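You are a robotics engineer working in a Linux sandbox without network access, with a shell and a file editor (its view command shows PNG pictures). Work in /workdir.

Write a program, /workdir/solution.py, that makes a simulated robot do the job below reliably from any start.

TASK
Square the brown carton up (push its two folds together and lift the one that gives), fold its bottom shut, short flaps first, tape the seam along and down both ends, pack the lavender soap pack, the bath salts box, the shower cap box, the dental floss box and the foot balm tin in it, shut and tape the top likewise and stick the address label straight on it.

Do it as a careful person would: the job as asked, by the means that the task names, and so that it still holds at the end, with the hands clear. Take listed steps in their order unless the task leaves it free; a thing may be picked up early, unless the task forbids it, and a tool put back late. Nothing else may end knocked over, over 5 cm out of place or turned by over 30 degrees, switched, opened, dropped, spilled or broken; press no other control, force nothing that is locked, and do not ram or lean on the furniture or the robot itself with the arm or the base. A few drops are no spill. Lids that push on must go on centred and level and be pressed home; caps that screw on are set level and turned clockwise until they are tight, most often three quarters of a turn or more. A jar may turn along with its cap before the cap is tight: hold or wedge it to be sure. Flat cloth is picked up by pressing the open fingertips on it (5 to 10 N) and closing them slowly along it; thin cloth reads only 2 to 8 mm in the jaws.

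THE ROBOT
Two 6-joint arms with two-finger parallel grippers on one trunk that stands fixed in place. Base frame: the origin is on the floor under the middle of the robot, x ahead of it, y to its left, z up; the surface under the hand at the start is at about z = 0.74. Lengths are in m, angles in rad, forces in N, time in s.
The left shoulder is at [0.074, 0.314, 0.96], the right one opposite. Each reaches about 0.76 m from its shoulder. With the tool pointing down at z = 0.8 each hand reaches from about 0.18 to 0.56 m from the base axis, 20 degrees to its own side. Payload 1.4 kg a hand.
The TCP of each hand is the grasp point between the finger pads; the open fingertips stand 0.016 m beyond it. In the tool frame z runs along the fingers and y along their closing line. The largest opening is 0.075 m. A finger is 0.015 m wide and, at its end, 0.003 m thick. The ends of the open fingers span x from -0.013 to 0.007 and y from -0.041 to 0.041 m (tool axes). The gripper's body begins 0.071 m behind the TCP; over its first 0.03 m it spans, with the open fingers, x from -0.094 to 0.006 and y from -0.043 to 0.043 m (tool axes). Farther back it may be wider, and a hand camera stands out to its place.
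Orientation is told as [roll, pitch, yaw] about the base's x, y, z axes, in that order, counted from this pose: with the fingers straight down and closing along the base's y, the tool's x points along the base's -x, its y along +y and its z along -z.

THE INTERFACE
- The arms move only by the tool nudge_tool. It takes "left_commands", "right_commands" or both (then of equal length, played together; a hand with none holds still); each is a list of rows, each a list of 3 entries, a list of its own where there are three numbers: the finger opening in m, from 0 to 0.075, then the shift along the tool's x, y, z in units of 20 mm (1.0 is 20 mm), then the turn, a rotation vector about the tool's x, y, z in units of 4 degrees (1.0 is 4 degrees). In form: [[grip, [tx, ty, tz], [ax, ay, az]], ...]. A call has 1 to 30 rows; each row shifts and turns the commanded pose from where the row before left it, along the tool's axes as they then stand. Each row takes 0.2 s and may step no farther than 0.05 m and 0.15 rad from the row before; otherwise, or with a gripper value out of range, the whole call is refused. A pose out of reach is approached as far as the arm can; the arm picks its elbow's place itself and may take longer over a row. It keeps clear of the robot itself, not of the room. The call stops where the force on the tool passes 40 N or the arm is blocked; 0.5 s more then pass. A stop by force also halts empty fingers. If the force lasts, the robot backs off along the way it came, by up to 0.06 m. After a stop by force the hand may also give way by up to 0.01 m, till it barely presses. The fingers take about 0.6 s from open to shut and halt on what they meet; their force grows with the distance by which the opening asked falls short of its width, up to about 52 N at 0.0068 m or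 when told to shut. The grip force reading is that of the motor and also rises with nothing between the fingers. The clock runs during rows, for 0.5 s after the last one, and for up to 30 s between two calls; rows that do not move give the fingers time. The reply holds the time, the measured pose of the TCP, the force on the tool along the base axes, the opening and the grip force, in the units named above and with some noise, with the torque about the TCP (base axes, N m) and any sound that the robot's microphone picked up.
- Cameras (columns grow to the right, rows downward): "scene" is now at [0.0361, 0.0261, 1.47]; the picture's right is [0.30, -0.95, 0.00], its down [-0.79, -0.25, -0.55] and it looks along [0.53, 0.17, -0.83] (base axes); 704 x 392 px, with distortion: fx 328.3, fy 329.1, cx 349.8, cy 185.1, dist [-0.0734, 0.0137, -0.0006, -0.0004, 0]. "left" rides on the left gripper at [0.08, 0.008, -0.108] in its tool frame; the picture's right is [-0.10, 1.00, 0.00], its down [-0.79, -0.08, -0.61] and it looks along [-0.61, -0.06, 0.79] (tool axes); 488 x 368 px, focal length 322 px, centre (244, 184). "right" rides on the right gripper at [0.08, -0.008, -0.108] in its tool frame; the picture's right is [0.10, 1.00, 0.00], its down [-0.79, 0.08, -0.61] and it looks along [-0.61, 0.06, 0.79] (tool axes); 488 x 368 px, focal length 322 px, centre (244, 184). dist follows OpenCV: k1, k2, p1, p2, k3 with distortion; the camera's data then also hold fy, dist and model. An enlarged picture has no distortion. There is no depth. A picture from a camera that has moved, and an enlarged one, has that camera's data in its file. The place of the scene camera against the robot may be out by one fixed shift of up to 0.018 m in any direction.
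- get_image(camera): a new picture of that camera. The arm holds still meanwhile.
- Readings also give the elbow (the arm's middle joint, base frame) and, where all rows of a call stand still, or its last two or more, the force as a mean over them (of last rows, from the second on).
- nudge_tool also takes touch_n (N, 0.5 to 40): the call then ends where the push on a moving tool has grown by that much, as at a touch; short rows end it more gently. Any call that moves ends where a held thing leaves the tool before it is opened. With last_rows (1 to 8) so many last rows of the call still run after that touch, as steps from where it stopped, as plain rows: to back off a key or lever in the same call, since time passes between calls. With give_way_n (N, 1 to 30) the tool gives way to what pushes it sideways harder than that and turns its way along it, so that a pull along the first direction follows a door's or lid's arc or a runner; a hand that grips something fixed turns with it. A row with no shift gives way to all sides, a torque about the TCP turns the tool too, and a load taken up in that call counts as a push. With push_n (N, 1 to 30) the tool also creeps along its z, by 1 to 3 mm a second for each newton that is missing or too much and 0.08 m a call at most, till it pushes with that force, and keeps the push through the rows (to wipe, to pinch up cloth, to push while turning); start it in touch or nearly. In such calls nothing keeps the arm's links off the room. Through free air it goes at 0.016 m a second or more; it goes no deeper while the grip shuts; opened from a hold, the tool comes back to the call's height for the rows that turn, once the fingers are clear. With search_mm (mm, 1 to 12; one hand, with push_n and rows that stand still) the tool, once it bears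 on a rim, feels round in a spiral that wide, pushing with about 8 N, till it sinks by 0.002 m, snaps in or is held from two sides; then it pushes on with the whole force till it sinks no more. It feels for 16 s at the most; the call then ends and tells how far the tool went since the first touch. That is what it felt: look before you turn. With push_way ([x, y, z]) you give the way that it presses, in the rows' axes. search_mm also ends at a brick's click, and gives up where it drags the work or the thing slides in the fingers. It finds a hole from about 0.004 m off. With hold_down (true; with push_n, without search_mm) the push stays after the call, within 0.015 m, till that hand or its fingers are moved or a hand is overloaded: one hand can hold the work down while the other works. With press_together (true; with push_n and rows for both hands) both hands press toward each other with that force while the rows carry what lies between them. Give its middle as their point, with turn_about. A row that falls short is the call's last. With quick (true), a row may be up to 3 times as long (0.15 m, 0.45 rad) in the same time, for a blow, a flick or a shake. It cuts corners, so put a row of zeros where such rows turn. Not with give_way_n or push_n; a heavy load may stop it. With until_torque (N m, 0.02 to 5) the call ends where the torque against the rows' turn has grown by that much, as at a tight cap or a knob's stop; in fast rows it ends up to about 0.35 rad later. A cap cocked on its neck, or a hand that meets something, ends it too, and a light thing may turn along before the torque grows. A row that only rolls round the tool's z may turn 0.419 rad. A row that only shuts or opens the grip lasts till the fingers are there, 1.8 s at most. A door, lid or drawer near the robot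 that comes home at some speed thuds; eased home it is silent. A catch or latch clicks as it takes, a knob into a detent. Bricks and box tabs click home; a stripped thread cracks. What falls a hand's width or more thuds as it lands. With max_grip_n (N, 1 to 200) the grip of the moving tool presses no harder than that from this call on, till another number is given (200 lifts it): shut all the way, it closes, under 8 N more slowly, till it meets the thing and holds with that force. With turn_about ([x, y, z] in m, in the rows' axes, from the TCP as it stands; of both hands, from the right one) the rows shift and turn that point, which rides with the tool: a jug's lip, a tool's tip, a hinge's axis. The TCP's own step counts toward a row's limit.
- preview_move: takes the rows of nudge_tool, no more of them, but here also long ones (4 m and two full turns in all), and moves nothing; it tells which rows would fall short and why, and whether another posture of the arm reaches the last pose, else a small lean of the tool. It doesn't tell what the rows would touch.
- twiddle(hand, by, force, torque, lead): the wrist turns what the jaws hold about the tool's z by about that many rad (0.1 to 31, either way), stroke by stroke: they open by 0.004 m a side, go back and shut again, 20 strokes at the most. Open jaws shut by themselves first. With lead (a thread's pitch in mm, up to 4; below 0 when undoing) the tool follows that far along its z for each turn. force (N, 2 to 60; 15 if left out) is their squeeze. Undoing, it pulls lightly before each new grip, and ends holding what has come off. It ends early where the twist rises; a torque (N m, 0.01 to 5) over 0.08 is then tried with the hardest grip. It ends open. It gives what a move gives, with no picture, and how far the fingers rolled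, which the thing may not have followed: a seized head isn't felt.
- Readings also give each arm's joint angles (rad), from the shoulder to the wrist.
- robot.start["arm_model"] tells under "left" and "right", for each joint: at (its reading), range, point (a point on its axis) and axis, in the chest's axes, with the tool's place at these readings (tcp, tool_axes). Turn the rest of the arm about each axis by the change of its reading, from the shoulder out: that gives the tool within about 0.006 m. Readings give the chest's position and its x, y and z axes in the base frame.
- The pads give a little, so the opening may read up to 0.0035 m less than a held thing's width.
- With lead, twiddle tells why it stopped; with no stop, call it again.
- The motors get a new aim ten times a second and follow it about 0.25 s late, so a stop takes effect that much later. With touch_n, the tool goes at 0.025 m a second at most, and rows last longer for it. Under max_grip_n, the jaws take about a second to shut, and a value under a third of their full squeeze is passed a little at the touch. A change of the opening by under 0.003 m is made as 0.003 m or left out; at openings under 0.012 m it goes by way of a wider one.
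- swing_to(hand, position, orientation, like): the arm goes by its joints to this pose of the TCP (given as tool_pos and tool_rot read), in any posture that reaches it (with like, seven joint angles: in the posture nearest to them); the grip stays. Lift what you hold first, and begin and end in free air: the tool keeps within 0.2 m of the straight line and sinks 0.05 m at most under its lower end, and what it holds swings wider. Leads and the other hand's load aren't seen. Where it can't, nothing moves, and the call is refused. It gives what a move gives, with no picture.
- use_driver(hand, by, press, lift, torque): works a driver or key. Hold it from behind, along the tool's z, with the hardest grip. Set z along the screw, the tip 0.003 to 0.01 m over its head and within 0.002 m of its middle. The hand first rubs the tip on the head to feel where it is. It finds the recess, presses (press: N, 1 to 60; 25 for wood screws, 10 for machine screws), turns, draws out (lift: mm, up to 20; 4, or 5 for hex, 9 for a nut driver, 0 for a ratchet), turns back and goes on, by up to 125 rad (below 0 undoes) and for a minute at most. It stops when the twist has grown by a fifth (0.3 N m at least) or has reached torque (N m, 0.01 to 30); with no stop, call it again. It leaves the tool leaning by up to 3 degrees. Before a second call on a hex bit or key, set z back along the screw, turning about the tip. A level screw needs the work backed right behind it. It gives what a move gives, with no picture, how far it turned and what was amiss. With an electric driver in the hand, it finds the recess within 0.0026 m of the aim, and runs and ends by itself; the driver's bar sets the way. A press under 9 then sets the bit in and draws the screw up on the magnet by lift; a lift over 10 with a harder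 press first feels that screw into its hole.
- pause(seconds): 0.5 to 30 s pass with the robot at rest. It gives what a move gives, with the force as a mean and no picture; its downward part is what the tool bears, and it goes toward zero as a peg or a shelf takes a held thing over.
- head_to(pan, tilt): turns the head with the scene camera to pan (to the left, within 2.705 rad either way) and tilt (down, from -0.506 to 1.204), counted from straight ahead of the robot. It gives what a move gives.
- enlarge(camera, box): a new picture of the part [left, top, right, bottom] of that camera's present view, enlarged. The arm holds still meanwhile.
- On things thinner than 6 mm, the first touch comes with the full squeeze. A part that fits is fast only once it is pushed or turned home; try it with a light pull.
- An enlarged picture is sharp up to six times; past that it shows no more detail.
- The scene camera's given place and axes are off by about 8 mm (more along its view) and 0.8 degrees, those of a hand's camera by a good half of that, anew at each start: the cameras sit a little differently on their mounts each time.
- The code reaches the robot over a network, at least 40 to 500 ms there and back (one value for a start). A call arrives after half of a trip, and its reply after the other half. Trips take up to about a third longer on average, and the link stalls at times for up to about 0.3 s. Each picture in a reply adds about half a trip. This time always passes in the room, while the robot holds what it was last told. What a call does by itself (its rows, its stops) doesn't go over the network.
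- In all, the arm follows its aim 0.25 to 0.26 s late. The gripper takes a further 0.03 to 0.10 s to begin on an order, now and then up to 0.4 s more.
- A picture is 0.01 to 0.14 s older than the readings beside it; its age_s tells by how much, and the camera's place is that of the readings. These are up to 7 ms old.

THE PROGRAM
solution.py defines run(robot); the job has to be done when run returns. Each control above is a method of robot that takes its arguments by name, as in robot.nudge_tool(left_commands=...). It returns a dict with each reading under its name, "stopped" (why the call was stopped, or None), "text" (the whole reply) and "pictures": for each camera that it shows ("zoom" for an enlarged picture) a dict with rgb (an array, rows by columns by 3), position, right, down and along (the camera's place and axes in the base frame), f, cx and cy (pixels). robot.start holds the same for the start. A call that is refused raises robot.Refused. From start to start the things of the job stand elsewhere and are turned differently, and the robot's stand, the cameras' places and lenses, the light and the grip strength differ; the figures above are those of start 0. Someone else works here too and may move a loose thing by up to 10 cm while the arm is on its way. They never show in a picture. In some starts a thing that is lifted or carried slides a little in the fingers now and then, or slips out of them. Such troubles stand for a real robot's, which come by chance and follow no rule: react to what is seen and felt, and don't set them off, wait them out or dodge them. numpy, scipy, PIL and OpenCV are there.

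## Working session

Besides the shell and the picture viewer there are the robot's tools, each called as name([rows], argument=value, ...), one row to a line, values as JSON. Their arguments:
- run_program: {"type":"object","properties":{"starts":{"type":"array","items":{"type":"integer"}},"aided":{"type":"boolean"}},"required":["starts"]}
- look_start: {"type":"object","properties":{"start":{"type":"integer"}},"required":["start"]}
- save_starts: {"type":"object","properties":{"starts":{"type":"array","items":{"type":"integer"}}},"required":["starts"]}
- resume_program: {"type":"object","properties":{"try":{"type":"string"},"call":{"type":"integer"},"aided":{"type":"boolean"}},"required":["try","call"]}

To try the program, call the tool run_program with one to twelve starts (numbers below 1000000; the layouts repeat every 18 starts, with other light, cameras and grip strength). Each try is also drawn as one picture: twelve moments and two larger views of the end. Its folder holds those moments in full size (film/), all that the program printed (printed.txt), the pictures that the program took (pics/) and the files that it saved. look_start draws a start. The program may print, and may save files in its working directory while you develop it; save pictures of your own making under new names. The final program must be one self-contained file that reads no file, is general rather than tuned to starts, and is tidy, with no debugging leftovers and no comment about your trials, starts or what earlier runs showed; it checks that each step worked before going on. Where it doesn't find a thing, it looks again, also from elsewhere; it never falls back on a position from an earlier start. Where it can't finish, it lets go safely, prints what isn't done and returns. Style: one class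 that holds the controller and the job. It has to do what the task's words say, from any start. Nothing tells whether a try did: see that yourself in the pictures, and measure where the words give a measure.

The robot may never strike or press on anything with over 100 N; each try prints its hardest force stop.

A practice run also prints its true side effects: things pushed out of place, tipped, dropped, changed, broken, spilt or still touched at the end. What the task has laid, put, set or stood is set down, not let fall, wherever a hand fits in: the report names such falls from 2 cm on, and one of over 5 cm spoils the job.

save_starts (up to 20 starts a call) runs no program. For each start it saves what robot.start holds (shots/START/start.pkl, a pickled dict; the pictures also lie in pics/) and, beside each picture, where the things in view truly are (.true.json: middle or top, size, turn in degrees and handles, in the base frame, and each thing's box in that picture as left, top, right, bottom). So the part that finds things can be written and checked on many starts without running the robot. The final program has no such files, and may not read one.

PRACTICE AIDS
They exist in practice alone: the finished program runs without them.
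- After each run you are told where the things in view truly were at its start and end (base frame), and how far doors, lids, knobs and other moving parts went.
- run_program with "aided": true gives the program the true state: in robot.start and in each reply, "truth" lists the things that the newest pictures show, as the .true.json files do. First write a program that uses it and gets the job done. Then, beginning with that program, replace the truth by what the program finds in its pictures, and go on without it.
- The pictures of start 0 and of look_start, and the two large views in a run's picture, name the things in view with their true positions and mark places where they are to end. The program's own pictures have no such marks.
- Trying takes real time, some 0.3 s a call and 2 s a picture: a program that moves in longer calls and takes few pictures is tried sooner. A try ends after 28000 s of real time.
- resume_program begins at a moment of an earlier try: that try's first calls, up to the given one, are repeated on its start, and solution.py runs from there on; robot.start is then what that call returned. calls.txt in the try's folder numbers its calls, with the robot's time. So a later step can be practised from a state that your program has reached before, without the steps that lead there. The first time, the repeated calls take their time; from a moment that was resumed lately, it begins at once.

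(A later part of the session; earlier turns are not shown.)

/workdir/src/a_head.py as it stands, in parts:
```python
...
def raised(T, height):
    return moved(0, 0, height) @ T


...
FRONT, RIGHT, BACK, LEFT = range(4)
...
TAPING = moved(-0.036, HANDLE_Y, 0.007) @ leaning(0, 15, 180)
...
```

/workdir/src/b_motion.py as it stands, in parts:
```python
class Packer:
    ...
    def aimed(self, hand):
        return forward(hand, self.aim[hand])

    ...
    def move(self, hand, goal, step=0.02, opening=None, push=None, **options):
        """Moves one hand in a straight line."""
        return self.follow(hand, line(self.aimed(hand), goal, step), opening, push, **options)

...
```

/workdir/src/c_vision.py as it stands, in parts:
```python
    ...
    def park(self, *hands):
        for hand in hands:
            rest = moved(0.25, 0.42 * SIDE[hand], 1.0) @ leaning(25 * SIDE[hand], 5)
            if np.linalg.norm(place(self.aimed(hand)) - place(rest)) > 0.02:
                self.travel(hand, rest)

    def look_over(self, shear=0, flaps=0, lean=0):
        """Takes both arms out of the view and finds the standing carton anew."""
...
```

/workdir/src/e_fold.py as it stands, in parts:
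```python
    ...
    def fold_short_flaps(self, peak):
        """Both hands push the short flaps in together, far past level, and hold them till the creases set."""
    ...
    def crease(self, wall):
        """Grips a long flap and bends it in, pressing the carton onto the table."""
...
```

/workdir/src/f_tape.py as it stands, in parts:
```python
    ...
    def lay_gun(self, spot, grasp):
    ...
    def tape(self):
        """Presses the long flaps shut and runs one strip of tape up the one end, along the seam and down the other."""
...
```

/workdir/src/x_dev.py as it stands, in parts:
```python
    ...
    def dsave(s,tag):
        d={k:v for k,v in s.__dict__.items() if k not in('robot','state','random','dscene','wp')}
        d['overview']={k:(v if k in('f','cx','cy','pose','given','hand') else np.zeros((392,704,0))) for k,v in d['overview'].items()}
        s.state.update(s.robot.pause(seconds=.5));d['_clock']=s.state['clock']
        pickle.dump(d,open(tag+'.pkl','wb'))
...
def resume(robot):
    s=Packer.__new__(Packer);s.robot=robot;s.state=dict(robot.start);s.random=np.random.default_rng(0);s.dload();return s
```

```bash
cd /workdir && cat src/e_move.py src/f_tape.py
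```

```text
    # ---------------------------------------------------------------- moving the carton between both hands

    def hull(self):
        """The block that holds the carton, in the carton's frame."""
        corners = corners_of(carton_panels(self.shear, self.flaps))
        return block(corners.min(0), corners.max(0))

    def best_place(self, rating, ranges, enough, period):
        """The x, y and yaw at which the carton stands best for a step, as near as can be to where it is."""
        middle, half = block((-0.114, -0.079, -0.05), (0.114, 0.079, 0.05))
        near, now = self.carton, yaw_of(self.carton)

        def anywhere(x, y, yaw, *choice):
            carton = flat_pose(x, y, yaw, near[2, 3])
            away = np.hypot(x - near[0, 3], y - near[1, 3]) + 0.002 * np.abs(yaw - now)
            return np.minimum(rating(carton, *choice), self.berth(raised(carton, -0.05) @ middle, half)) - 0.005 * away[:, 0]

        spot, rate = self.search(anywhere, [(0.28, 0.52), (-0.28, 0.15), (now - period / 2, now + period / 2)] + ranges, enough)
        print('!there', np.round(spot, 3), r1([rate]))
        return spot[:3], rate

    def arrange(self, rating, ranges, enough, period=180):
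        """The best numbers for a step, as rating(carton, *numbers) judges. Where need be, the carton is moved first."""
        for attempt in range(5):
            choice, rate = self.search(lambda *choice: rating(self.carton, *choice), ranges, enough)
            print('!here', np.round(choice, 3), r1([rate]))
            if rate >= enough:
                return choice
            spot, better = self.best_place(rating, ranges, enough, period)
            if rate >= max(better - 0.001 - 0.002 * attempt, enough - 0.012):
                return choice
            self.drag(*spot, period)
        raise Trouble('there is no place on the table where the arms can work on the carton')

    def flap_hold(self, wall, along, side, skew):
        return flap_frame(self.shear, wall, self.flaps[UPPER, wall]) @ flap_grip(along, GRIP_DEPTH, side, skew)

    def take_flap(self, hand, hold):
        self.travel(hand, hold @ moved(0, 0, -0.05), 0.036)
        self.move(hand, hold, 0.01)
        self.grip(hand, 0, max_grip_n=200)
        self.rep('grip',0)
        if not 0.001 < self.state[hand + '_grip_width'] < 0.008:
            raise Trouble('the flap is not between the fingers')

    def leave_flap(self, hand, distance=0.048):
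        self.grip(hand, 0.024)
        self.move(hand, self.aimed(hand) @ moved(0, 0, -distance), 0.012)

    def drag(self, x, y, yaw, period):
        """Takes the carton by a long flap and slides it as near as can be to a place and turn."""
        (middle, half), panels = self.hull(), carton_panels(self.shear, self.flaps)[:8]
        start, height = (*self.carton[:2, 3], yaw_of(self.carton)), self.carton[2, 3]

        def way(counts, mid_x, mid_y, end_x, end_y, turn):
            keys = [start, start, (mid_x, mid_y, start[2] + turn / 2), (end_x, end_y, start[2] + turn)]
            return flat_pose(*glide(keys, counts), height)

        def best(hand, wall):
            def rating(along, side, skew, mid_x, mid_y, end_x, end_y, turn):
                cartons = way((1, 3, 3), mid_x, mid_y, end_x, end_y, turn)
                poses = cartons @ self.flap_hold(wall, along, side, skew)
                others = placed(cartons, panels[4:4 + wall] + panels[5 + wall:])
                room = np.min([self.rate(hand, poses, (), opening=0.03, other=False, more=others),
                               self.rate(hand, poses[:, ::6] @ moved(0, 0, -0.05), (), opening=0.036, other=False),
                               self.berth(cartons[:, 1:] @ middle, half) + 0.008], 0)
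                miss = np.hypot(end_x - x, end_y - y) + 0.002 * np.abs(wrap(start[2] + turn - yaw, period))
                detour = np.hypot(2 * mid_x - end_x - start[0], 2 * mid_y - end_y - start[1]) + np.abs(along)
                return np.minimum(room, 0.008) - (0.03 * miss + 0.003 * detour + 1e-6 * np.abs(turn))[:, 0]

            spots = [(0.26, 0.54), (-0.3, 0.18)]
            choice, rate = self.search(rating, [(-0.08, 0.08), (-1, 1), (-65, 65)] + spots * 2 + [(-period / 2 - 25, period / 2 + 25)])
            return rate, hand, wall, choice

        options = [best(hand, wall) for hand in HANDS for wall in (FRONT, BACK)]
        rate, hand, wall, choice = max(options, key=lambda option: option[0])
        print('!drag', r1([o[0] for o in options],1e4), hand, wall, r1(choice[[0, 3, 4, 5, 6]]), r1(choice[[1, 2, 7]], 1))
        hold, cartons = self.flap_hold(wall, *choice[:3]), way([1] + [max(8, int(abs(choice[7]) / 10))] * 2, *choice[3:])
        self.park(OTHER[hand])
        self.take_flap(hand, self.carton @ hold)
        self.follow(hand, raised(cartons, 0.005) @ hold, push=0.5 * self.weight * Z)
        self.carton = cartons[-1]
        self.move(hand, raised(self.carton, -0.001) @ hold)
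        self.leave_flap(hand)
        self.look_over(3, (4, 0, 4, 0))

    def berth(self, T, half):
        """The room that a block has on its way (..., poses, 4, 4), less a margin: to the things and the table's edge."""
        points = rim_of(T, half)
        return np.minimum(self.free_space(points, ('carton',)) - 0.012, points[..., 0].min((-1, -2)) - self.edge + 0.01)

    def tipped(self, start, way, counts, end_x, end_y, turn):
        """The carton's poses through a quarter turn about its short axis, close over the table."""
        (middle, half), x, y = self.hull(), start[..., 0, 3], start[..., 1, 3]
        keys = [(x, y, 0, 0, 0)] * 2 + [((x + end_x) / 2, (y + end_y) / 2, turn / 2, 45, 0.012), (end_x, end_y, turn, 90, 0)]
        x, y, yaw, roll, lift = glide(keys, counts)
        carton = flat_pose(x, y, yaw) @ pose(R=start[..., :3, :3]) @ spun(Y, way * roll)
        return raised(carton, TABLE + lift - corners_of([(carton @ middle, half)])[..., 2].min(-1))

    def tipping_rate(self, hand, hold, cartons, other=False):
        """The room for a hand that tips the carton. Where given, the other hand's joints count at the start."""
        (middle, half), poses = self.hull(), cartons @ hold
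        ends = poses[:, ::4] @ moved(0, 0, -0.05)
        rooms = [self.rate(hand, poses, (), opening=0.004, other=False, more=placed(cartons, carton_panels(90.0)[:4])),
                 self.rate(hand, ends, (), opening=0.036, other=False),
                 self.berth(cartons[:, 1:] @ middle, half) - 0.005]
        if other is not False:
            rooms.append(self.rate(hand, joined(poses[:, :1], poses[:, :1], ends[:, :1]), (), opening=0.036, other=other))
        return np.min(rooms, 0)

    def upright_rate(self, hand, wall, start, way, mate, along, side, skew, *end):
        """How well a hand takes the carton, which stands on its end, over from its mate's pose and tips it upright."""
        cartons, mates = self.tipped(start, way, (1, 2, 2), *end), mate @ moved(0, 0, vec(0, -0.06, 0))
        room = self.tipping_rate(hand, self.flap_hold(wall, along, side, skew), cartons, inverse(OTHER[hand], mates)[0])
        miss = np.hypot(end[0] - self.bench[0], end[1] - self.bench[1]) + 0.002 * np.abs(wrap(yaw_of(cartons[:, -1:]) - self.bench[2], 180))
        return np.minimum(room, 0.012) - 0.015 * miss[:, 0]

    def tip_over(self, hand, hold, way, end):
        """Turns the carton, which a hand holds by a flap, through a quarter turn and sets it down."""
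        cartons = self.tipped(self.carton, way, (1, 9, 9), *end)
        self.load[hand] = np.r_[self.weight * 0.7 * Z, place(inv(hold))]
        self.follow(hand, raised(cartons, 0.003) @ hold)
        self.load[hand], self.carton = None, cartons[-1]
        self.move(hand, raised(self.carton, -0.001) @ hold, 0.002)
        self.rep('down',0)

    def hold_down(self, hand, mates):
        """Brings a hand over the taped top, clear of the other hand's poses, and gives its pose on it."""
        top = self.carton @ spun(X, 180) @ moved(0, 0, HINGE[0] + CARD / 2 + 0.001)
        mate, near = inverse(OTHER[hand], mates)[0], apply(inv(top), place(mates[-1]))

        def press(x, y, *lean):
            return top @ moved(x, y, 0) @ leaning(*lean)

        def rating(x, y, azimuth, tilt, spin):
            ways = raised(press(x, y, azimuth, tilt, spin), vec(0, 0.04))
            room = self.rate(hand, ways, push=-HOLD_DOWN * Z, opening=0.05, other=mate, more=self.panels()[:4])
            return np.minimum(room, 0.015) - (5e-5 * tilt + 0.02 * np.hypot(x - near[0] / 2, y - near[1] / 4))[:, 0]

        choice, rate = self.search(rating, [(-0.07, 0.07), (-0.03, 0.03), (-180, 180), (0, 45), (-180, 180)], 0.008)
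        print('!hold', np.round(choice, 2), r1([rate]))
        self.travel(hand, raised(press(*choice), 0.03), 0.05)
        return press(*choice)

    def turn_over(self):
        """Turns the carton onto its taped bottom: one hand stands it on an end wall, the other tips it on from there."""
        self.carton, self.shear, self.flaps = self.carton @ spun(Y, 180), 90.0, np.array([[0.0] * 4, [90.0] * 4])

        def corner(wall, end, height, tilt):
            return flap_frame(90.0, wall, 0.0) @ flap_grip(end * CORNER_GRIP, height, end, 180 - tilt)

        def best(hand, wall, end, next_wall):
            def rating(height, tilt, *choice):
                hold, cartons = corner(wall, end, height, tilt), self.tipped(self.carton, end * (1 - wall), (1, 2, 2), *choice[:3])
                return np.minimum(self.tipping_rate(hand, hold, cartons) + 0.004,
                                  self.upright_rate(OTHER[hand], next_wall, cartons[:, -1:], end * (1 - wall),
                                                    cartons[:, -1:] @ hold, *choice[3:]))

            choice, rate = self.search(rating, [(0.022, 0.033), (46, 58)] + TIPPING_RANGES[3:] + TIPPING_RANGES, 0.004)
            return rate, hand, wall, end, choice

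        options = [best(hand, wall, end, next_wall) for hand in HANDS for wall in (FRONT, BACK) for end in (-1, 1)
                   if inverse(hand, self.carton @ corner(wall, end, 0.03, 52))[1] > 0 for next_wall in (FRONT, BACK)]
        rate, hand, wall, end, choice = max(options, key=lambda option: option[0])
        print('!end', r1([o[0] for o in options],1e4), hand, wall, end, np.round(choice, 2))
        hold, outward = corner(wall, end, *choice[:2]), (self.carton @ wall_frame(90.0, wall))[:3, 0] * end
        gaps, mate, way = np.linspace(0.045, 0, 10), OTHER[hand], end * (1 - wall)
        entry = pose(np.outer(gaps, outward)) @ self.carton @ hold
        self.travel(hand, entry[0], 0.028)
        press = self.hold_down(mate, entry[::9])
        self.move(mate, press, 0.008)
        self.follow(mate, [press] * 3, push=np.outer(vec(0.3, 0.7, 1), -HOLD_DOWN * Z))
        self.follow(hand, entry, push=np.outer(np.clip(1 - gaps / 0.025, 0, 1), -3 * outward))
        self.follow(hand, [self.aimed(hand)] * 2, 0, push=-3 * outward, max_grip_n=200)
        self.move(hand, self.aimed(hand))
        self.rep('grip',0)
        self.move(mate, press)
        self.move(mate, raised(press, 0.04), 0.01)
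        self.park(mate)
        self.tip_over(hand, hold, way, choice[2:5])
        self.survey([self.scene_picture(place(self.carton), 0.24)], (0.012, 0.012, 0), (2, 2, 5), 0, [[3, 8] * 2, [0] * 4],
                    (30, 20, 12, 6, 3, 3))

        def best(wall):
            choice, rate = self.search(lambda *choice: self.upright_rate(mate, wall, self.carton, way, self.aimed(hand), *choice),
                                       TIPPING_RANGES, 0.004)
            return rate, wall, choice

        rate, wall, choice = max(map(best, (FRONT, BACK)), key=lambda option: option[0])
        print('!upright', r1([rate]), wall, np.round(choice, 2))
        hold = self.flap_hold(wall, *choice[:3])
        self.take_flap(mate, self.carton @ hold)
        self.leave_flap(hand, 0.07)
        self.rep('left',.2)
        self.park(hand)
        self.tip_over(mate, hold, way, choice[3:])
        self.leave_flap(mate)
        self.carton = flat_pose(*self.carton[:2, 3], yaw_of(self.carton), TABLE + HINGE[0] + CARD / 2)
        self.look_over(0, 6)

    # ---------------------------------------------------------------- the tape gun

    def take_gun(self, grasp):
        self.travel('right', raised(self.gun @ grasp, 0.075), 0.06)
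        self.move('right', self.gun @ grasp, 0.015)
        self.grip('right', 0, max_grip_n=200)
        del self.room['gun']
        self.held['right'] = gun_balls(grasp)
        self.load['right'] = np.r_[0, 0, 3.4, apply(inv(grasp), (0.02, 0, 0.028))]
        self.move('right', raised(self.gun @ grasp, 0.09), 0.015)

    def lay_gun(self, spot, grasp):
        self.travel('right', raised(spot @ grasp, 0.05))
        self.move('right', raised(spot @ grasp, 0.002), 0.01)
        self.load['right'] = None
        self.move('right', spot @ grasp)
        self.grip('right', 0.06)
        self.held['right'], self.gun, self.room['gun'] = None, spot, placed(spot, GUN_BLOCKS)
        self.move('right', raised(spot @ grasp, 0.08))

    def turning_place(self):
        """A free place where the gun can be laid down with the one grasp and taken with the other."""
        def rating(x, y, yaw):
            spot = flat_pose(x, y, yaw)
            ways = joined(*(raised(spot @ grasp, vec(0, 0.07)) for grasp in (CARRYING, TAPING)))
            points = apply(spot, GUN_BALLS[:, :3])
            room = np.min([self.rate('right', ways, ('tips', 'gun'), opening=0.06, other=False),
                           self.free_space(points, ('gun',)) - 0.02, points[..., 0].min((-1, -2)) - self.edge - 0.02], 0)
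            return np.minimum(room, 0.018) - 0.03 * points[..., 1].max((-1, -2))

        (x, y, yaw), rate = self.search(rating, [(0.25, 0.65), (-0.7, -0.25), (-130, 130)])
        print('!park', r1([x, y]), round(yaw), r1([rate]))
        return flat_pose(x, y, yaw)

    def taping_poses(self, carton, press_x, press_tilt, hold_x, hold_y, azimuth, tilt, spin):
        """The seam, and where the left hand first presses the flaps shut and later holds the carton down."""
        seam = seam_of(carton)
        return (seam, seam @ moved(press_x, 0, 0.001) @ leaning(0, press_tilt),
                seam @ moved(hold_x, hold_y, 0.001) @ leaning(azimuth, tilt, spin))

    def taping_rate(self, carton, first, second, change_x, third, fourth, last, *left):
        seam, press, hold = self.taping_poses(carton, *left)
        box = [block((-0.1135, -0.0785, -0.2), (0.1135, 0.0785, 0), seam)]
        keys = [(0.15, -TAIL, first)] * 2 + [(ROLLED, 0.02, first), (0.105, 0.012, second), (change_x, 0.012, third),
                                             (-0.1135, 0.012, fourth), (-ROLLED, -LAST_TAIL, last),
                                             (-ROLLED - 0.015, -LAST_TAIL, CUTTING)]
        gun = gun_at(seam, *glide(keys, (1, 1, 1, 2, 2, 1, 2))) @ TAPING
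        presses, holds = raised(press, vec(0, 0.06)), raised(hold, vec(0, 0.025))
        options = dict(ignore=('gun',), opening=HANDLE_WIDTH, held=gun_balls(TAPING))
        holding = inverse('left', holds)[0]
        room = np.min([self.rate('left', joined(presses, holds), ('tips', 'gun'), -HOLD_DOWN * Z, opening=0.05,
                                 other=False, more=box),
                       self.rate('right', gun[:, :5], other=inverse('left', press)[0], **options),
                       self.rate('right', gun[:, 4:5], other=holding[:, 1:], **options),
                       self.rate('right', gun[:, 4:], other=holding[:, :1], **options),
                       self.rate('right', gun[:, 6:8], push=roller_push(seam, vec(-2, 5), vec(-7, -2)), other=False,
                                 **options)], 0)
        return np.minimum(room, 0.016) - (0.07 * np.abs(left[3]) + 3e-5 * (left[1] + left[5] + np.abs(first - 92))
                                          + 1e-5 * (np.abs(first - second) + np.abs(second - third)))[:, 0]

    def roller(self, seam):
        return apply(inv(seam) @ self.tool('right') @ inv(TAPING), ROLLER)

    def roll(self, seam, point, pitch, push, steered):
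        """Takes the roller on to a point in the seam's frame with a push. It is steered across the seam and one more way."""
        start, goal = self.rolling[:7], np.r_[point, push, pitch]
        stages = int(np.ceil(max(*np.abs(goal - start) / np.r_[[0.012] * 3, [1.5] * 3, 7], 1)))
        steered = Y + np.abs(steered)
        for stage in range(1, stages + 1):
            miss = self.rolling[:3] - self.roller(seam)
            trim = self.rolling[7:] * np.where(steered + (np.abs(push) < 2), 1, 0.75) + 0.6 * steered * np.clip(miss, -0.012, 0.012)
            aim = np.r_[start + (goal - start) * stage / stages, np.clip(trim, -0.04, 0.04)]
            values, self.rolling = np.linspace(self.rolling, aim, 4)[1:], aim
            poses = gun_at(seam @ pose(values[:, :3] + values[:, 7:]), 0, 0, values[:, 6]) @ TAPING
            if not self.follow('right', poses, 0, roller_push(seam, values[:, 3], values[:, 5])):
                raise Trouble('the tape gun met something')
            self.rollrep(seam)

    def round_corner(self, seam, corner, way, inward):
        """Rolls gently along one face till the roller has gone round its end, and gives the roller's place then."""
        pitch, level = self.rolling[6], self.roller(seam) @ inward
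        for _ in range(22):
            sunk = self.roller(seam) @ inward - level
            if sunk > 0.018:
                rest = corner + ROLLER_RADIUS * way + inward * ((self.roller(seam) - corner) @ inward)
                self.rolling[7:] += self.rolling[:3] - rest
                self.rolling[:3] = rest
                return rest
            step = 0.004 * way if sunk < 0.005 else 0.002 * way + 0.003 * inward
            self.roll(seam, self.rolling[:3] + step, pitch, 2.4 * inward - 1.2 * way * (sunk > 0.011), way * (sunk < 0.005))
        raise Trouble('the tape gun does not get round the corner')

    def tape(self):
        """Presses the long flaps shut and runs one strip of tape up the one end, along the seam and down the other."""
        first, second, change_x, third, fourth, last, *left = self.arrange(self.taping_rate, TAPING_RANGES, 0.002)
        seam, press, hold = self.taping_poses(self.carton, *left)
        self.park('left')
        self.take_gun(TAPING)
        self.travel('left', raised(press, 0.08), 0.068)
        self.move('left', raised(press, 0.048), 0.01)
        self.play({'left': [self.steps('left', [raised(press, 0.048 * (1 - k))], 0.068 - 0.034 * k,
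                                       -Z * min(HOLD_DOWN, 2 + 26 * k))[0] for k in np.linspace(0, 1, 14)]})
        self.flaps[UPPER, ::2] = 90
        self.survey([self.scene_picture(place(self.carton), 0.22), self.hand_picture('left')], (0.008, 0.008, 0))
        seam, _, hold = self.taping_poses(self.carton, *left)
        self.rep('shut',0)
        self.travel('right', gun_at(seam, 0.15, -TAIL, first) @ TAPING)
        self.dsave('ready')
        self.run_tape(seam, hold, first, second, change_x, third, fourth, last)

    def run_tape(self, seam, hold, first, second, change_x, third, fourth, last):
        corner, top = (ROLLED - ROLLER_RADIUS) * X, ROLLER_RADIUS * Z
        self.rolling = np.r_[0.15, 0, -TAIL, 0, 0, 0, first, 0, 0, 0]
        self.roll(seam, (ROLLED + 0.002, 0, -TAIL), first, 0 * X, X + Z)
        self.roll(seam, (ROLLED, 0, -TAIL), first, -5 * X, Z)
        self.roll(seam, (ROLLED, 0, -0.026), first, -5 * X, Z)
        self.roll(seam, (ROLLED, 0, -0.016), first, -2.4 * X, Z)
        point = self.round_corner(seam, corner, Z, -X)
        self.roll(seam, point - 0.016 * X, second, -6 * Z, X)
        self.roll(seam, top + change_x * X, third, -6 * Z, X)
        self.move('left', self.aimed('left'))
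        self.move('left', raised(self.aimed('left'), 0.025), 0.008)
        self.travel('left', raised(hold, 0.025), 0.05)
        self.move('left', hold, 0.008)
        self.follow('left', [hold] * 3, push=np.outer(vec(0.3, 0.7, 1), -HOLD_DOWN * Z))
        self.rep('hold',0)
        self.roll(seam, top - 0.08 * X, fourth, -6 * Z, X)
        self.roll(seam, top - 0.094 * X, fourth, -2.4 * Z, X)
        point = self.round_corner(seam, -corner, -X, -Z)
        self.roll(seam, point - 0.012 * Z, fourth, 5 * X, Z)
        end = vec(-ROLLED, 0, -LAST_TAIL)
        self.roll(seam, end, last, 5 * X, Z)
        for pitch in np.arange(last + 6, CUTTING, 5):
            self.roll(seam, end, pitch, 5 * X, Z)
            if 'snap' in self.state['text']:
                break
        self.roll(seam, end, pitch, 0 * X, Z)
        self.roll(seam, end - 0.024 * X, pitch, 0 * X, Z)
        self.move('right', raised(self.aimed('right'), 0.1), 0.012)
        self.rep('cut',0)
```

```bash
cd /workdir && cat src/g_pack.py src/x_dev.py mk.sh dry.py e.py show.sh t.py s3.py; ls
```

```text
    # ---------------------------------------------------------------- packing the goods

    def stowing_rate(self, carton, size, spot, along, tilt, *way):
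        """The room that the left hand has as it sets one of the goods down in the carton."""
        walls = placed(carton, [block((-half, -0.06, -0.05), (half, 0, HINGE[i % 2] + FLAP), wall_frame(90.0, i))
                                for i, half in enumerate([LENGTH / 2, WIDTH / 2] * 2)])
        things, (middle, half) = way_in(carton, size, spot, vec(0, 0.12, 0.3, 0.6, 1), *way), box_of(size)
        poses, options = things @ goods_grasp(size, along, tilt), dict(opening=size[1] + 0.01, other=False)
        room = np.min([self.rate('left', poses, {'table', *GOODS}, more=walls, **options),
                       self.rate('left', poses[:, :2], set(self.room), more=placed(carton, self.packed), **options) + 0.004]
                      + [block_distance(wall, apply(things @ middle, CORNERS * half)).min((-1, -2)) + 0.002 for wall in walls], 0)
        return np.minimum(room, 0.012) - 5e-5 * (np.abs(way[0]) + np.abs(way[1]) + 2 * np.abs(way[2]) + 0.2 * np.abs(way[5]))[:, 0]

    def pack(self):
        """Packs one row along the wall that lies away from the left arm, turns the carton round and packs the other."""
        side = np.sign(floor_of(self.carton)[:3, 1] @ self.carton[:3, 1])

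        def rating(carton, reach):
            way = place(carton) - vec(0.06, 0.3, 0)
            askew = np.abs(wrap(yaw_of(carton) + 90 * side - np.arctan2(way[..., 1], way[..., 0]) / DEG))
            rim = rim_of(carton, vec(0.114, 0.079, 0.05))
            apart = np.min([block_distance(self.room[name][0], rim).min(-1) for name in GOODS if name in self.room], 0)
            return np.min([0.0005 * (22 - askew), 0.01 - 0.2 * np.abs(np.hypot(way[..., 0], way[..., 1]) - reach),
                           0.1 * (apart - 0.02) + 0 * reach], 0).ravel()

        for row in ROWS:
            self.arrange(lambda carton, reach: rating(carton + 0 * reach[..., None, None], reach), [(0.42, 0.53)], 0.005, 360)
            for name, spot in row.items():
                self.put_in(name, spot)
                self.dsave(name.split()[1])
            side = -side

    def put_in(self, name, spot):
        size, thing = GOODS[name], self.find(name)
        turns = (-180, 180) if name == 'foot balm tin' else (-1, 1)
        opening = min(size[1] + 0.024, OPEN)

        def grasps(turn, along, tilt):
            return spun(Z, turn if name == 'foot balm tin' else 180 * (turn > 0)) @ goods_grasp(size, along, tilt)

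        def rating(turn, along, tilt, *way):
            picking = self.rate('left', raised(thing @ grasps(turn, along, tilt), vec(0, 0.04, 0.08)), ('table', name),
                                opening=opening, other=False, more=self.panels()[:8])
            return np.minimum(self.stowing_rate(self.carton, size, spot, along, tilt, *way), picking) + 0.05 * np.minimum(picking, 0.025)

        (turn, along, tilt, *way), rate = self.search(rating, [turns] + PACKING_RANGES, 0.006)
        print('!pack', name, np.round([turn, along, tilt, *way], 2), r1([rate]))
        grasp, hold = thing @ grasps(turn, along, tilt), goods_grasp(size, along, tilt)
        self.travel('left', raised(grasp, 0.07), opening)
        self.hand_picture('left')
        self.follow('left', raised(grasp, vec(0.05, 0.035, 0.02, 0.01, 0.004, 0.001, 0)))
        self.grip('left', 0, max_grip_n=GOODS_GRIP)
        self.rep('grip', 0, C=thing)
        del self.room[name]
        self.held['left'] = np.column_stack([apply(inv(hold), vec(vec(-0.2, 0.2) * size[0], 0, size[2] / 2)), [0.03] * 2])
        self.load['left'] = np.r_[0, 0, 1.0, 0, 0, 0]
        self.move('left', raised(grasp, 0.08))
        things = way_in(self.carton, size, spot, np.r_[np.linspace(1, 0.2, 9), 0.13, 0.08, 0.04, 0.015, 0, -0.005], *way)
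        self.travel('left', things[0] @ hold)
        self.follow('left', things @ hold)
        self.rep('down', 0, C=floor_of(self.carton))
        self.load['left'] = self.held['left'] = None
        self.grip('left', size[1] + 0.01)
        self.follow('left', things[-2::-1] @ hold)
        self.packed += placed(inv(self.carton) @ floor_of(self.carton) @ moved(spot, ROW, 0), [box_of(size)])
        self.hand_picture('left');t=self.truth(name)
        if t: print('now',r1(apply(inv(floor_of(self.carton)),t['centre'])),t['yaw'],t['tilt'])
    # dev helpers
    def truth(s,name):
        for t in s.state.get('truth',[]):
            if t['name']==name: return t
    def find(s,name):
        T,h=s.room[name][0];return raised(T,-h[2])
    def angles(s):
        out=[]
        for t in s.state.get('truth',[]):
            if 'now' in t and abs(t['now'])>=3 and abs(t['now']-90)>=3 and 'back wall' not in t['name']: out.append(''.join(w[0] for w in t['name'].split()[2:]).upper()+'=%g'%t['now'])
            if t['name']=='brown carton': out.append(f"C{r1(t['centre'])}y{t['yaw']:g}t{t['tilt']}".replace(' ',''))
        return ' '.join(sorted(out))
    def droom(s,col,wall=-.8):
        s.room['column']=[block((col[0],col[1],.7),(1.2,.7,2))];s.room['wall']=[block((-1,-2,0),(2,wall,2))]
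    def dthings(s):
        for t in s.robot.start['truth']:
            n=t['name']
            if 'size' in t and 'carton' not in n and 'now' not in t:
                T=flat_pose(*t['centre'][:2],t['yaw']);z=vec(*t['size'])/2
                if 'gun' in n: s.room['gun']=placed(T,GUN_BLOCKS);s.gun=T
                elif 'label' in n: s.room['feeder']=[block((-.045,-.062,0),(.045,.062,.078),T)]
                else: s.room[n]=[block((-z[0],-z[1],0),(z[0],z[1],2*z[2]),T)]
    def dstart(s,cal=True):
        c=s.truth('brown carton');s.carton=lying(*c['centre'][:2],c['yaw'])@moved(.075,0,0)
        col={426:((.505,.21),-.6),517:((.56,.065),-.75),379:((.61,.22),-.6)}[round(c['centre'][0]*1e3)];s.droom(*col)
        for h in HANDS: s.park(h)
        s.point_head(vec(.45,col[0][1]-.25,.78))
        if cal:
            s.room['stuff']=[block((0,-1,0),(1,1,.82))];t=time.process_time();sh=s.calibrate();del s.room['stuff']
            print('cal',np.round(sh,2),r1(s.carton[:3,3]),round(yaw_of(s.carton),1),{k:r1(v) for k,v in s.errors.items()},round(time.process_time()-t))
    def dsave(s,tag):
        d={k:v for k,v in s.__dict__.items() if k not in('robot','state','random','dscene','wp')}
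        d['overview']={k:(v if k in('f','cx','cy','pose','given','hand') else np.zeros((392,704,0))) for k,v in d['overview'].items()}
        s.state.update(s.robot.pause(seconds=.5));d['_clock']=s.state['clock']
        pickle.dump(d,open(tag+'.pkl','wb'))
    def dcheck(s):
        (c,r),(d,t)=[arm_balls(h,inverse(h,s.command[h])[0],s.opening[h]) for h in HANDS]
        g=ball_gap(c,r,d,t)
        m=min(inverse(h,s.command[h])[1] for h in HANDS)
        p=min((block_distance(o,a[4:])-b[4:]).min() for o in s.room['robot'] for a,b in((c,r),(d,t)))
        f=sys._getframe()
        while f.f_back and f.f_code.co_name in('dcheck','play','move','follow'):f=f.f_back
        if g<.012 or m<.012 or p<.008: print('!cmdgap',r1([g,m,p]),f.f_code.co_name,f.f_lineno)
    def dload(s):
        import base64
        s.load=dict.fromkeys(HANDS);s.__dict__.update(pickle.loads(base64.b64decode(STATE)))
        if 'plate' in s.room:
            s.room={k:[v] for k,v in s.room.items()};s.room['robot']=s.room.pop('plate')+s.room.pop('mast')
            s.carton=lying(*s.carton[:2,3],yaw_of(s.carton))@moved(.075,0,0);s.shear=FLAT;s.flaps=np.zeros((2,4))
    def rollrep(s,S):
        RP=apply(inv(TAPING),ROLLER);L=inv(S)@s.tool('right')@inv(TAPING)
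        print('[',*r1(s.roller(S)),'t',*r1(s.rolling[7:]),s.state.get('text','').partition('heard:')[2].split('\n')[0],end=']')
    def rep(s,t,w=.22,P=None,C=None):
        C=s.carton if C is None else C
        if w: s.scene_picture(place(C) if P is None else P,w)
        print(t,*[f"{h[0]}{r1(apply(inv(C),s.tip(h)))}F{r1(s.force(h)@C[:3,:3],1)}w{s.state[h+'_grip_width']*1e3:.1f}".replace(' ','') for h in HANDS],s.angles(),s.state['stopped'][:60] if s.state.get('stopped') else '')

import pickle,json,time,sys
np.set_printoptions(precision=4,suppress=True,linewidth=170)
def r1(a,k=1e3): return [int(round(float(x)*k)) for x in np.ravel(a)]
def resume(robot):
    s=Packer.__new__(Packer);s.robot=robot;s.state=dict(robot.start);s.random=np.random.default_rng(0);s.dload();return s
#!/bin/bash
# mk.sh e.py [run tag]  : with run+tag embeds that saved state and prints the call to resume from
cd /workdir; cat src/[a-w]_*.py src/x_dev.py "$1" > solution.py
if [ -n "$2" ]; then python3 - "$2" "$3" <<'PY'
import sys,glob,base64,pickle,re
d=glob.glob('/workdir/runs/'+sys.argv[1]+'*')[0];f=glob.glob(d+'/**/'+sys.argv[2]+'.pkl',recursive=True)[0];b=open(f,'rb').read()
open('/workdir/solution.py','a').write('\nSTATE=%r\n'%base64.b64encode(b))
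c=pickle.loads(b)['_clock'];print(d,c,[l.strip()[:70] for l in open(d+'/calls.txt') if 'pause' in l and any(abs(float(x)-c)<.8 for x in re.findall(r'\d+\.\d+',l))])
PY
fi
python3 -m py_compile solution.py
"dry run of solution.py on a perfect, contact-free robot"
import glob,json,sys,pickle,numpy as np,runpy,os,io,contextlib
os.chdir('/tmp');g=runpy.run_path('/workdir/solution.py');globals().update({k:v for k,v in g.items() if not k.startswith('__')})
class Dry:
    def __init__(s):
        s.start=pickle.load(open('/workdir/shots/%s/start.pkl'%(sys.argv[1] if len(sys.argv)>1 else 1),'rb'));s.pics=s.start['pictures']
        s.T={h:pose(s.start[h+'_tool_pos'],Rotation.from_euler('xyz',s.start[h+'_tool_rot']).as_matrix()@DOWN) for h in HANDS}
        if 'STATE' in g:
            import base64;d=pickle.loads(base64.b64decode(STATE));s.T=dict(d['command'])
            for h in HANDS:s.start[h+'_grip_width']=d['opening'][h]
        s.start['truth']=json.load(open(glob.glob('/workdir/shots/%s/pics/*scene.true.json'%(sys.argv[1] if len(sys.argv)>1 else 1))[0]))
        if isinstance(s.start['truth'],dict): s.start['truth']=[v for v in s.start['truth'].values() if isinstance(v,list)][0]
        s.n=0;s.start.update(s.rep())
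    def rep(s):
        r={'stopped':None,'text':''}
        for h in HANDS: r[h+'_tool_pos']=list(s.T[h][:3,3]);r[h+'_tool_rot']=list(Rotation.from_matrix(s.T[h][:3,:3]@DOWN).as_euler('xyz'))
        return r
    def nudge_tool(s,**k):
        s.n+=1;r={}
        for h in HANDS:
            for gq,t,a in k.get(h+'_commands',[]): s.T[h]=s.T[h]@pose(np.array(t)*.02,from_rotvec(np.array(a)*4*DEG));r[h+'_grip_width']=max(gq,.003)
        return {**s.rep(),**r}
    def pause(s,**k): return s.rep()
    head_to=preview_move=pause
    def get_image(s,camera): return {'pictures':s.pics}
    def enlarge(s,camera,box): return {'pictures':{'zoom':s.pics[camera]}}
Packer.survey=lambda *a,**k:1.0
Packer.round_corner=lambda s,seam,c,w,i:c+.012*w+.006*i
Packer.rollrep=lambda *a:0
Packer.calibrate=lambda s:[1]
d=Dry();out=io.StringIO()
try:
    with contextlib.redirect_stdout(out): g['run'](d)
    print('dry ok',d.n,'calls');L=[l[l.index('!'):][:170] for l in out.getvalue().split('\n') if '!' in l];print(*[l for l in L if 'cmdgap' not in l][:30],*[l for l in L if 'cmdgap' in l][:4],sep='\n')
except Exception:
    import traceback;print(*[l[l.index('!'):][:170] for l in out.getvalue().split('\n') if '!' in l][-14:],sep='\n');print(*[f'{f.name}:{f.lineno} {f.line[:110]}' for f in traceback.extract_tb(sys.exc_info()[2])[-4:]],repr(sys.exc_info()[1])[:200],sep='\n')
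def run(robot):
    s=resume(robot);s.edge=.18;s.weight=1.;s.packed=[]
    s.pack();s.look_over(0,5);s.dsave('packed')
#!/bin/bash
# show.sh cols scale [glob] [run]
cd /workdir; d=${4:-$(ls -d runs/* | sort -V | tail -1)}; echo $d
python3 mont.py v/a.png $1 $2 $(ls $d/pics/${3:-*}.png | grep -v '/000_' | sort -V)
import glob
exec(''.join(open(f).read() for f in sorted(glob.glob('/workdir/src/[a-x]_*.py'))))
from PIL import Image
def load(f):
    p=json.load(open(f.replace('.png','.json')))
    p={k:(np.array(v) if isinstance(v,list) else v) for k,v in p.items()}
    p['rgb']=np.array(Image.open(f).convert('RGB'));return p
class Fake:
    def __init__(s,i): s.start=pickle.load(open(f'/workdir/shots/{i}/start.pkl','rb'))
def lastfile(n,run='*'): return sorted(glob.glob(f'/workdir/runs/{run}*/**/{n}',recursive=True))[-1]
from t import *
s=Packer.__new__(Packer);s.__dict__.update(pickle.load(open(lastfile('free.pkl',sys.argv[1]),'rb')))
S=seam_of(s.carton)
raw=load(lastfile('*zoom.png',sys.argv[1]));p={k:raw[k] for k in('f','cx','cy')};p.update(given=camera_pose(raw),hand=None);p['pose']=s.camera_of(p)
u,v=np.meshgrid(np.linspace(.085,-.085,340),np.linspace(.01,-.11,240))
W=apply(S,vec(-.1135,u,v).reshape(-1,3)).reshape(240,340,3);a=sample(raw['rgb'],project(p,W))
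u,v=np.meshgrid(np.linspace(.085,-.085,340),np.linspace(.125,-.125,500))
W=apply(S,vec(v,u,0).reshape(-1,3)).reshape(500,340,3);b=sample(raw['rgb'],project(p,W))
im=np.vstack([b,a]);im[520::20,:8]=255
Image.fromarray(im).save('v/a.png')
print(b[250,170],b[250,60],a[40,170],a[150,170])
__pycache__
an.py
cal.py
cal2.py
dev.py
dry.py
e.py
e2.py
g.py
lib.py
mk.sh
mont.py
pf.py
pics
plot.py
runs
s1.py
s2.py
s3.py
shots
show.sh
solution.py
src
src_old
start0
t.py
top.py
v
vis.py
```

```bash
cd /workdir && cat > e.py <<'E'
def run(robot):
    s=resume(robot);s.edge=.18;s.weight=3.5
    s.fold_short_flaps(138);s.dsave('short')
    s.crease(FRONT);s.crease(BACK);s.dsave('long')
    s.tape();s.move('left',s.aimed('left'));s.move('left',raised(s.aimed('left'),.04),.008);s.park('left');s.lay_gun(s.gun,TAPING);s.look_over();s.dsave('free')
E
./mk.sh e.py 077 packed && time python3 dry.py 7
```

```text
/workdir/runs/077_start7 745.8 ['335 745.8 s pause']
dry ok 144 calls
!here [52.    16.555 58.663 27.757] [-130]
!there [  0.426   0.003 -82.394  53.635  19.39   60.361  21.884] [11]
!drag [78, -632, 77, 78] left 0 [-9, 431, 7, 426, 5] [-1, 13, 48]
!here [57.167 23.204 64.205 23.844] [12]
!here [  0.037  -0.272 -70.     60.   ] [-10]
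!there [   0.426    0.015 -101.9      0.085    0.462   70.      77.49 ] [3]
!drag [78, 76, 78, 76] right 0 [-7, 428, 10, 427, 17] [1, 34, -19]
!here [ 0.085  0.551 70.    77.464] [4]
!here [ -0.085   0.214 -35.357  71.775] [-1]
!there [  0.453  -0.008 -90.97   -0.085   0.45  -28.833  74.858] [4]
!drag [1, 76, 77, 78] right 2 [3, 438, 3, 452, -6] [-1, 58, 9]
!here [ -0.085   0.961 -38.549  75.609] [5]
!here [92.07  90.28   0.017 89.894 37.949 38.    -0.057  0.    -0.005 -0.    18.301  0.    97.846] [-97]
!there [  0.479  -0.038 -21.215  87.38   67.521   0.041  88.127  34.397  35.803  -0.048  42.136  -0.009   0.052 -55.54   47.186  90.648] [8]
!drag [-53, 3, -27, 55] right 2 [-80, 482, -11, 473, -41] [1, -37, 41]
!here [  85.      87.719    0.042   89.724   23.565   29.759   -0.058   15.239   -0.042    0.047  -49.753   40.694 -180.   ] [-10]
!there [   0.463   -0.059  -20.751   86.642   86.347    0.016   75.84    34.426   37.746   -0.078   41.786   -0.055    0.055 -101.794   43.265 -162.704] [9]
!drag [37, 62, -918, 76] right 2 [71, 468, -45, 465, -55] [0, -45, 30]
!here [ 87.842  79.868   0.05   73.979  31.677  37.536  -0.072  37.77   -0.02    0.047 -86.8    43.098 145.088] [10]
real	0m29.791s
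user	0m29.758s
sys	0m0.124s
```

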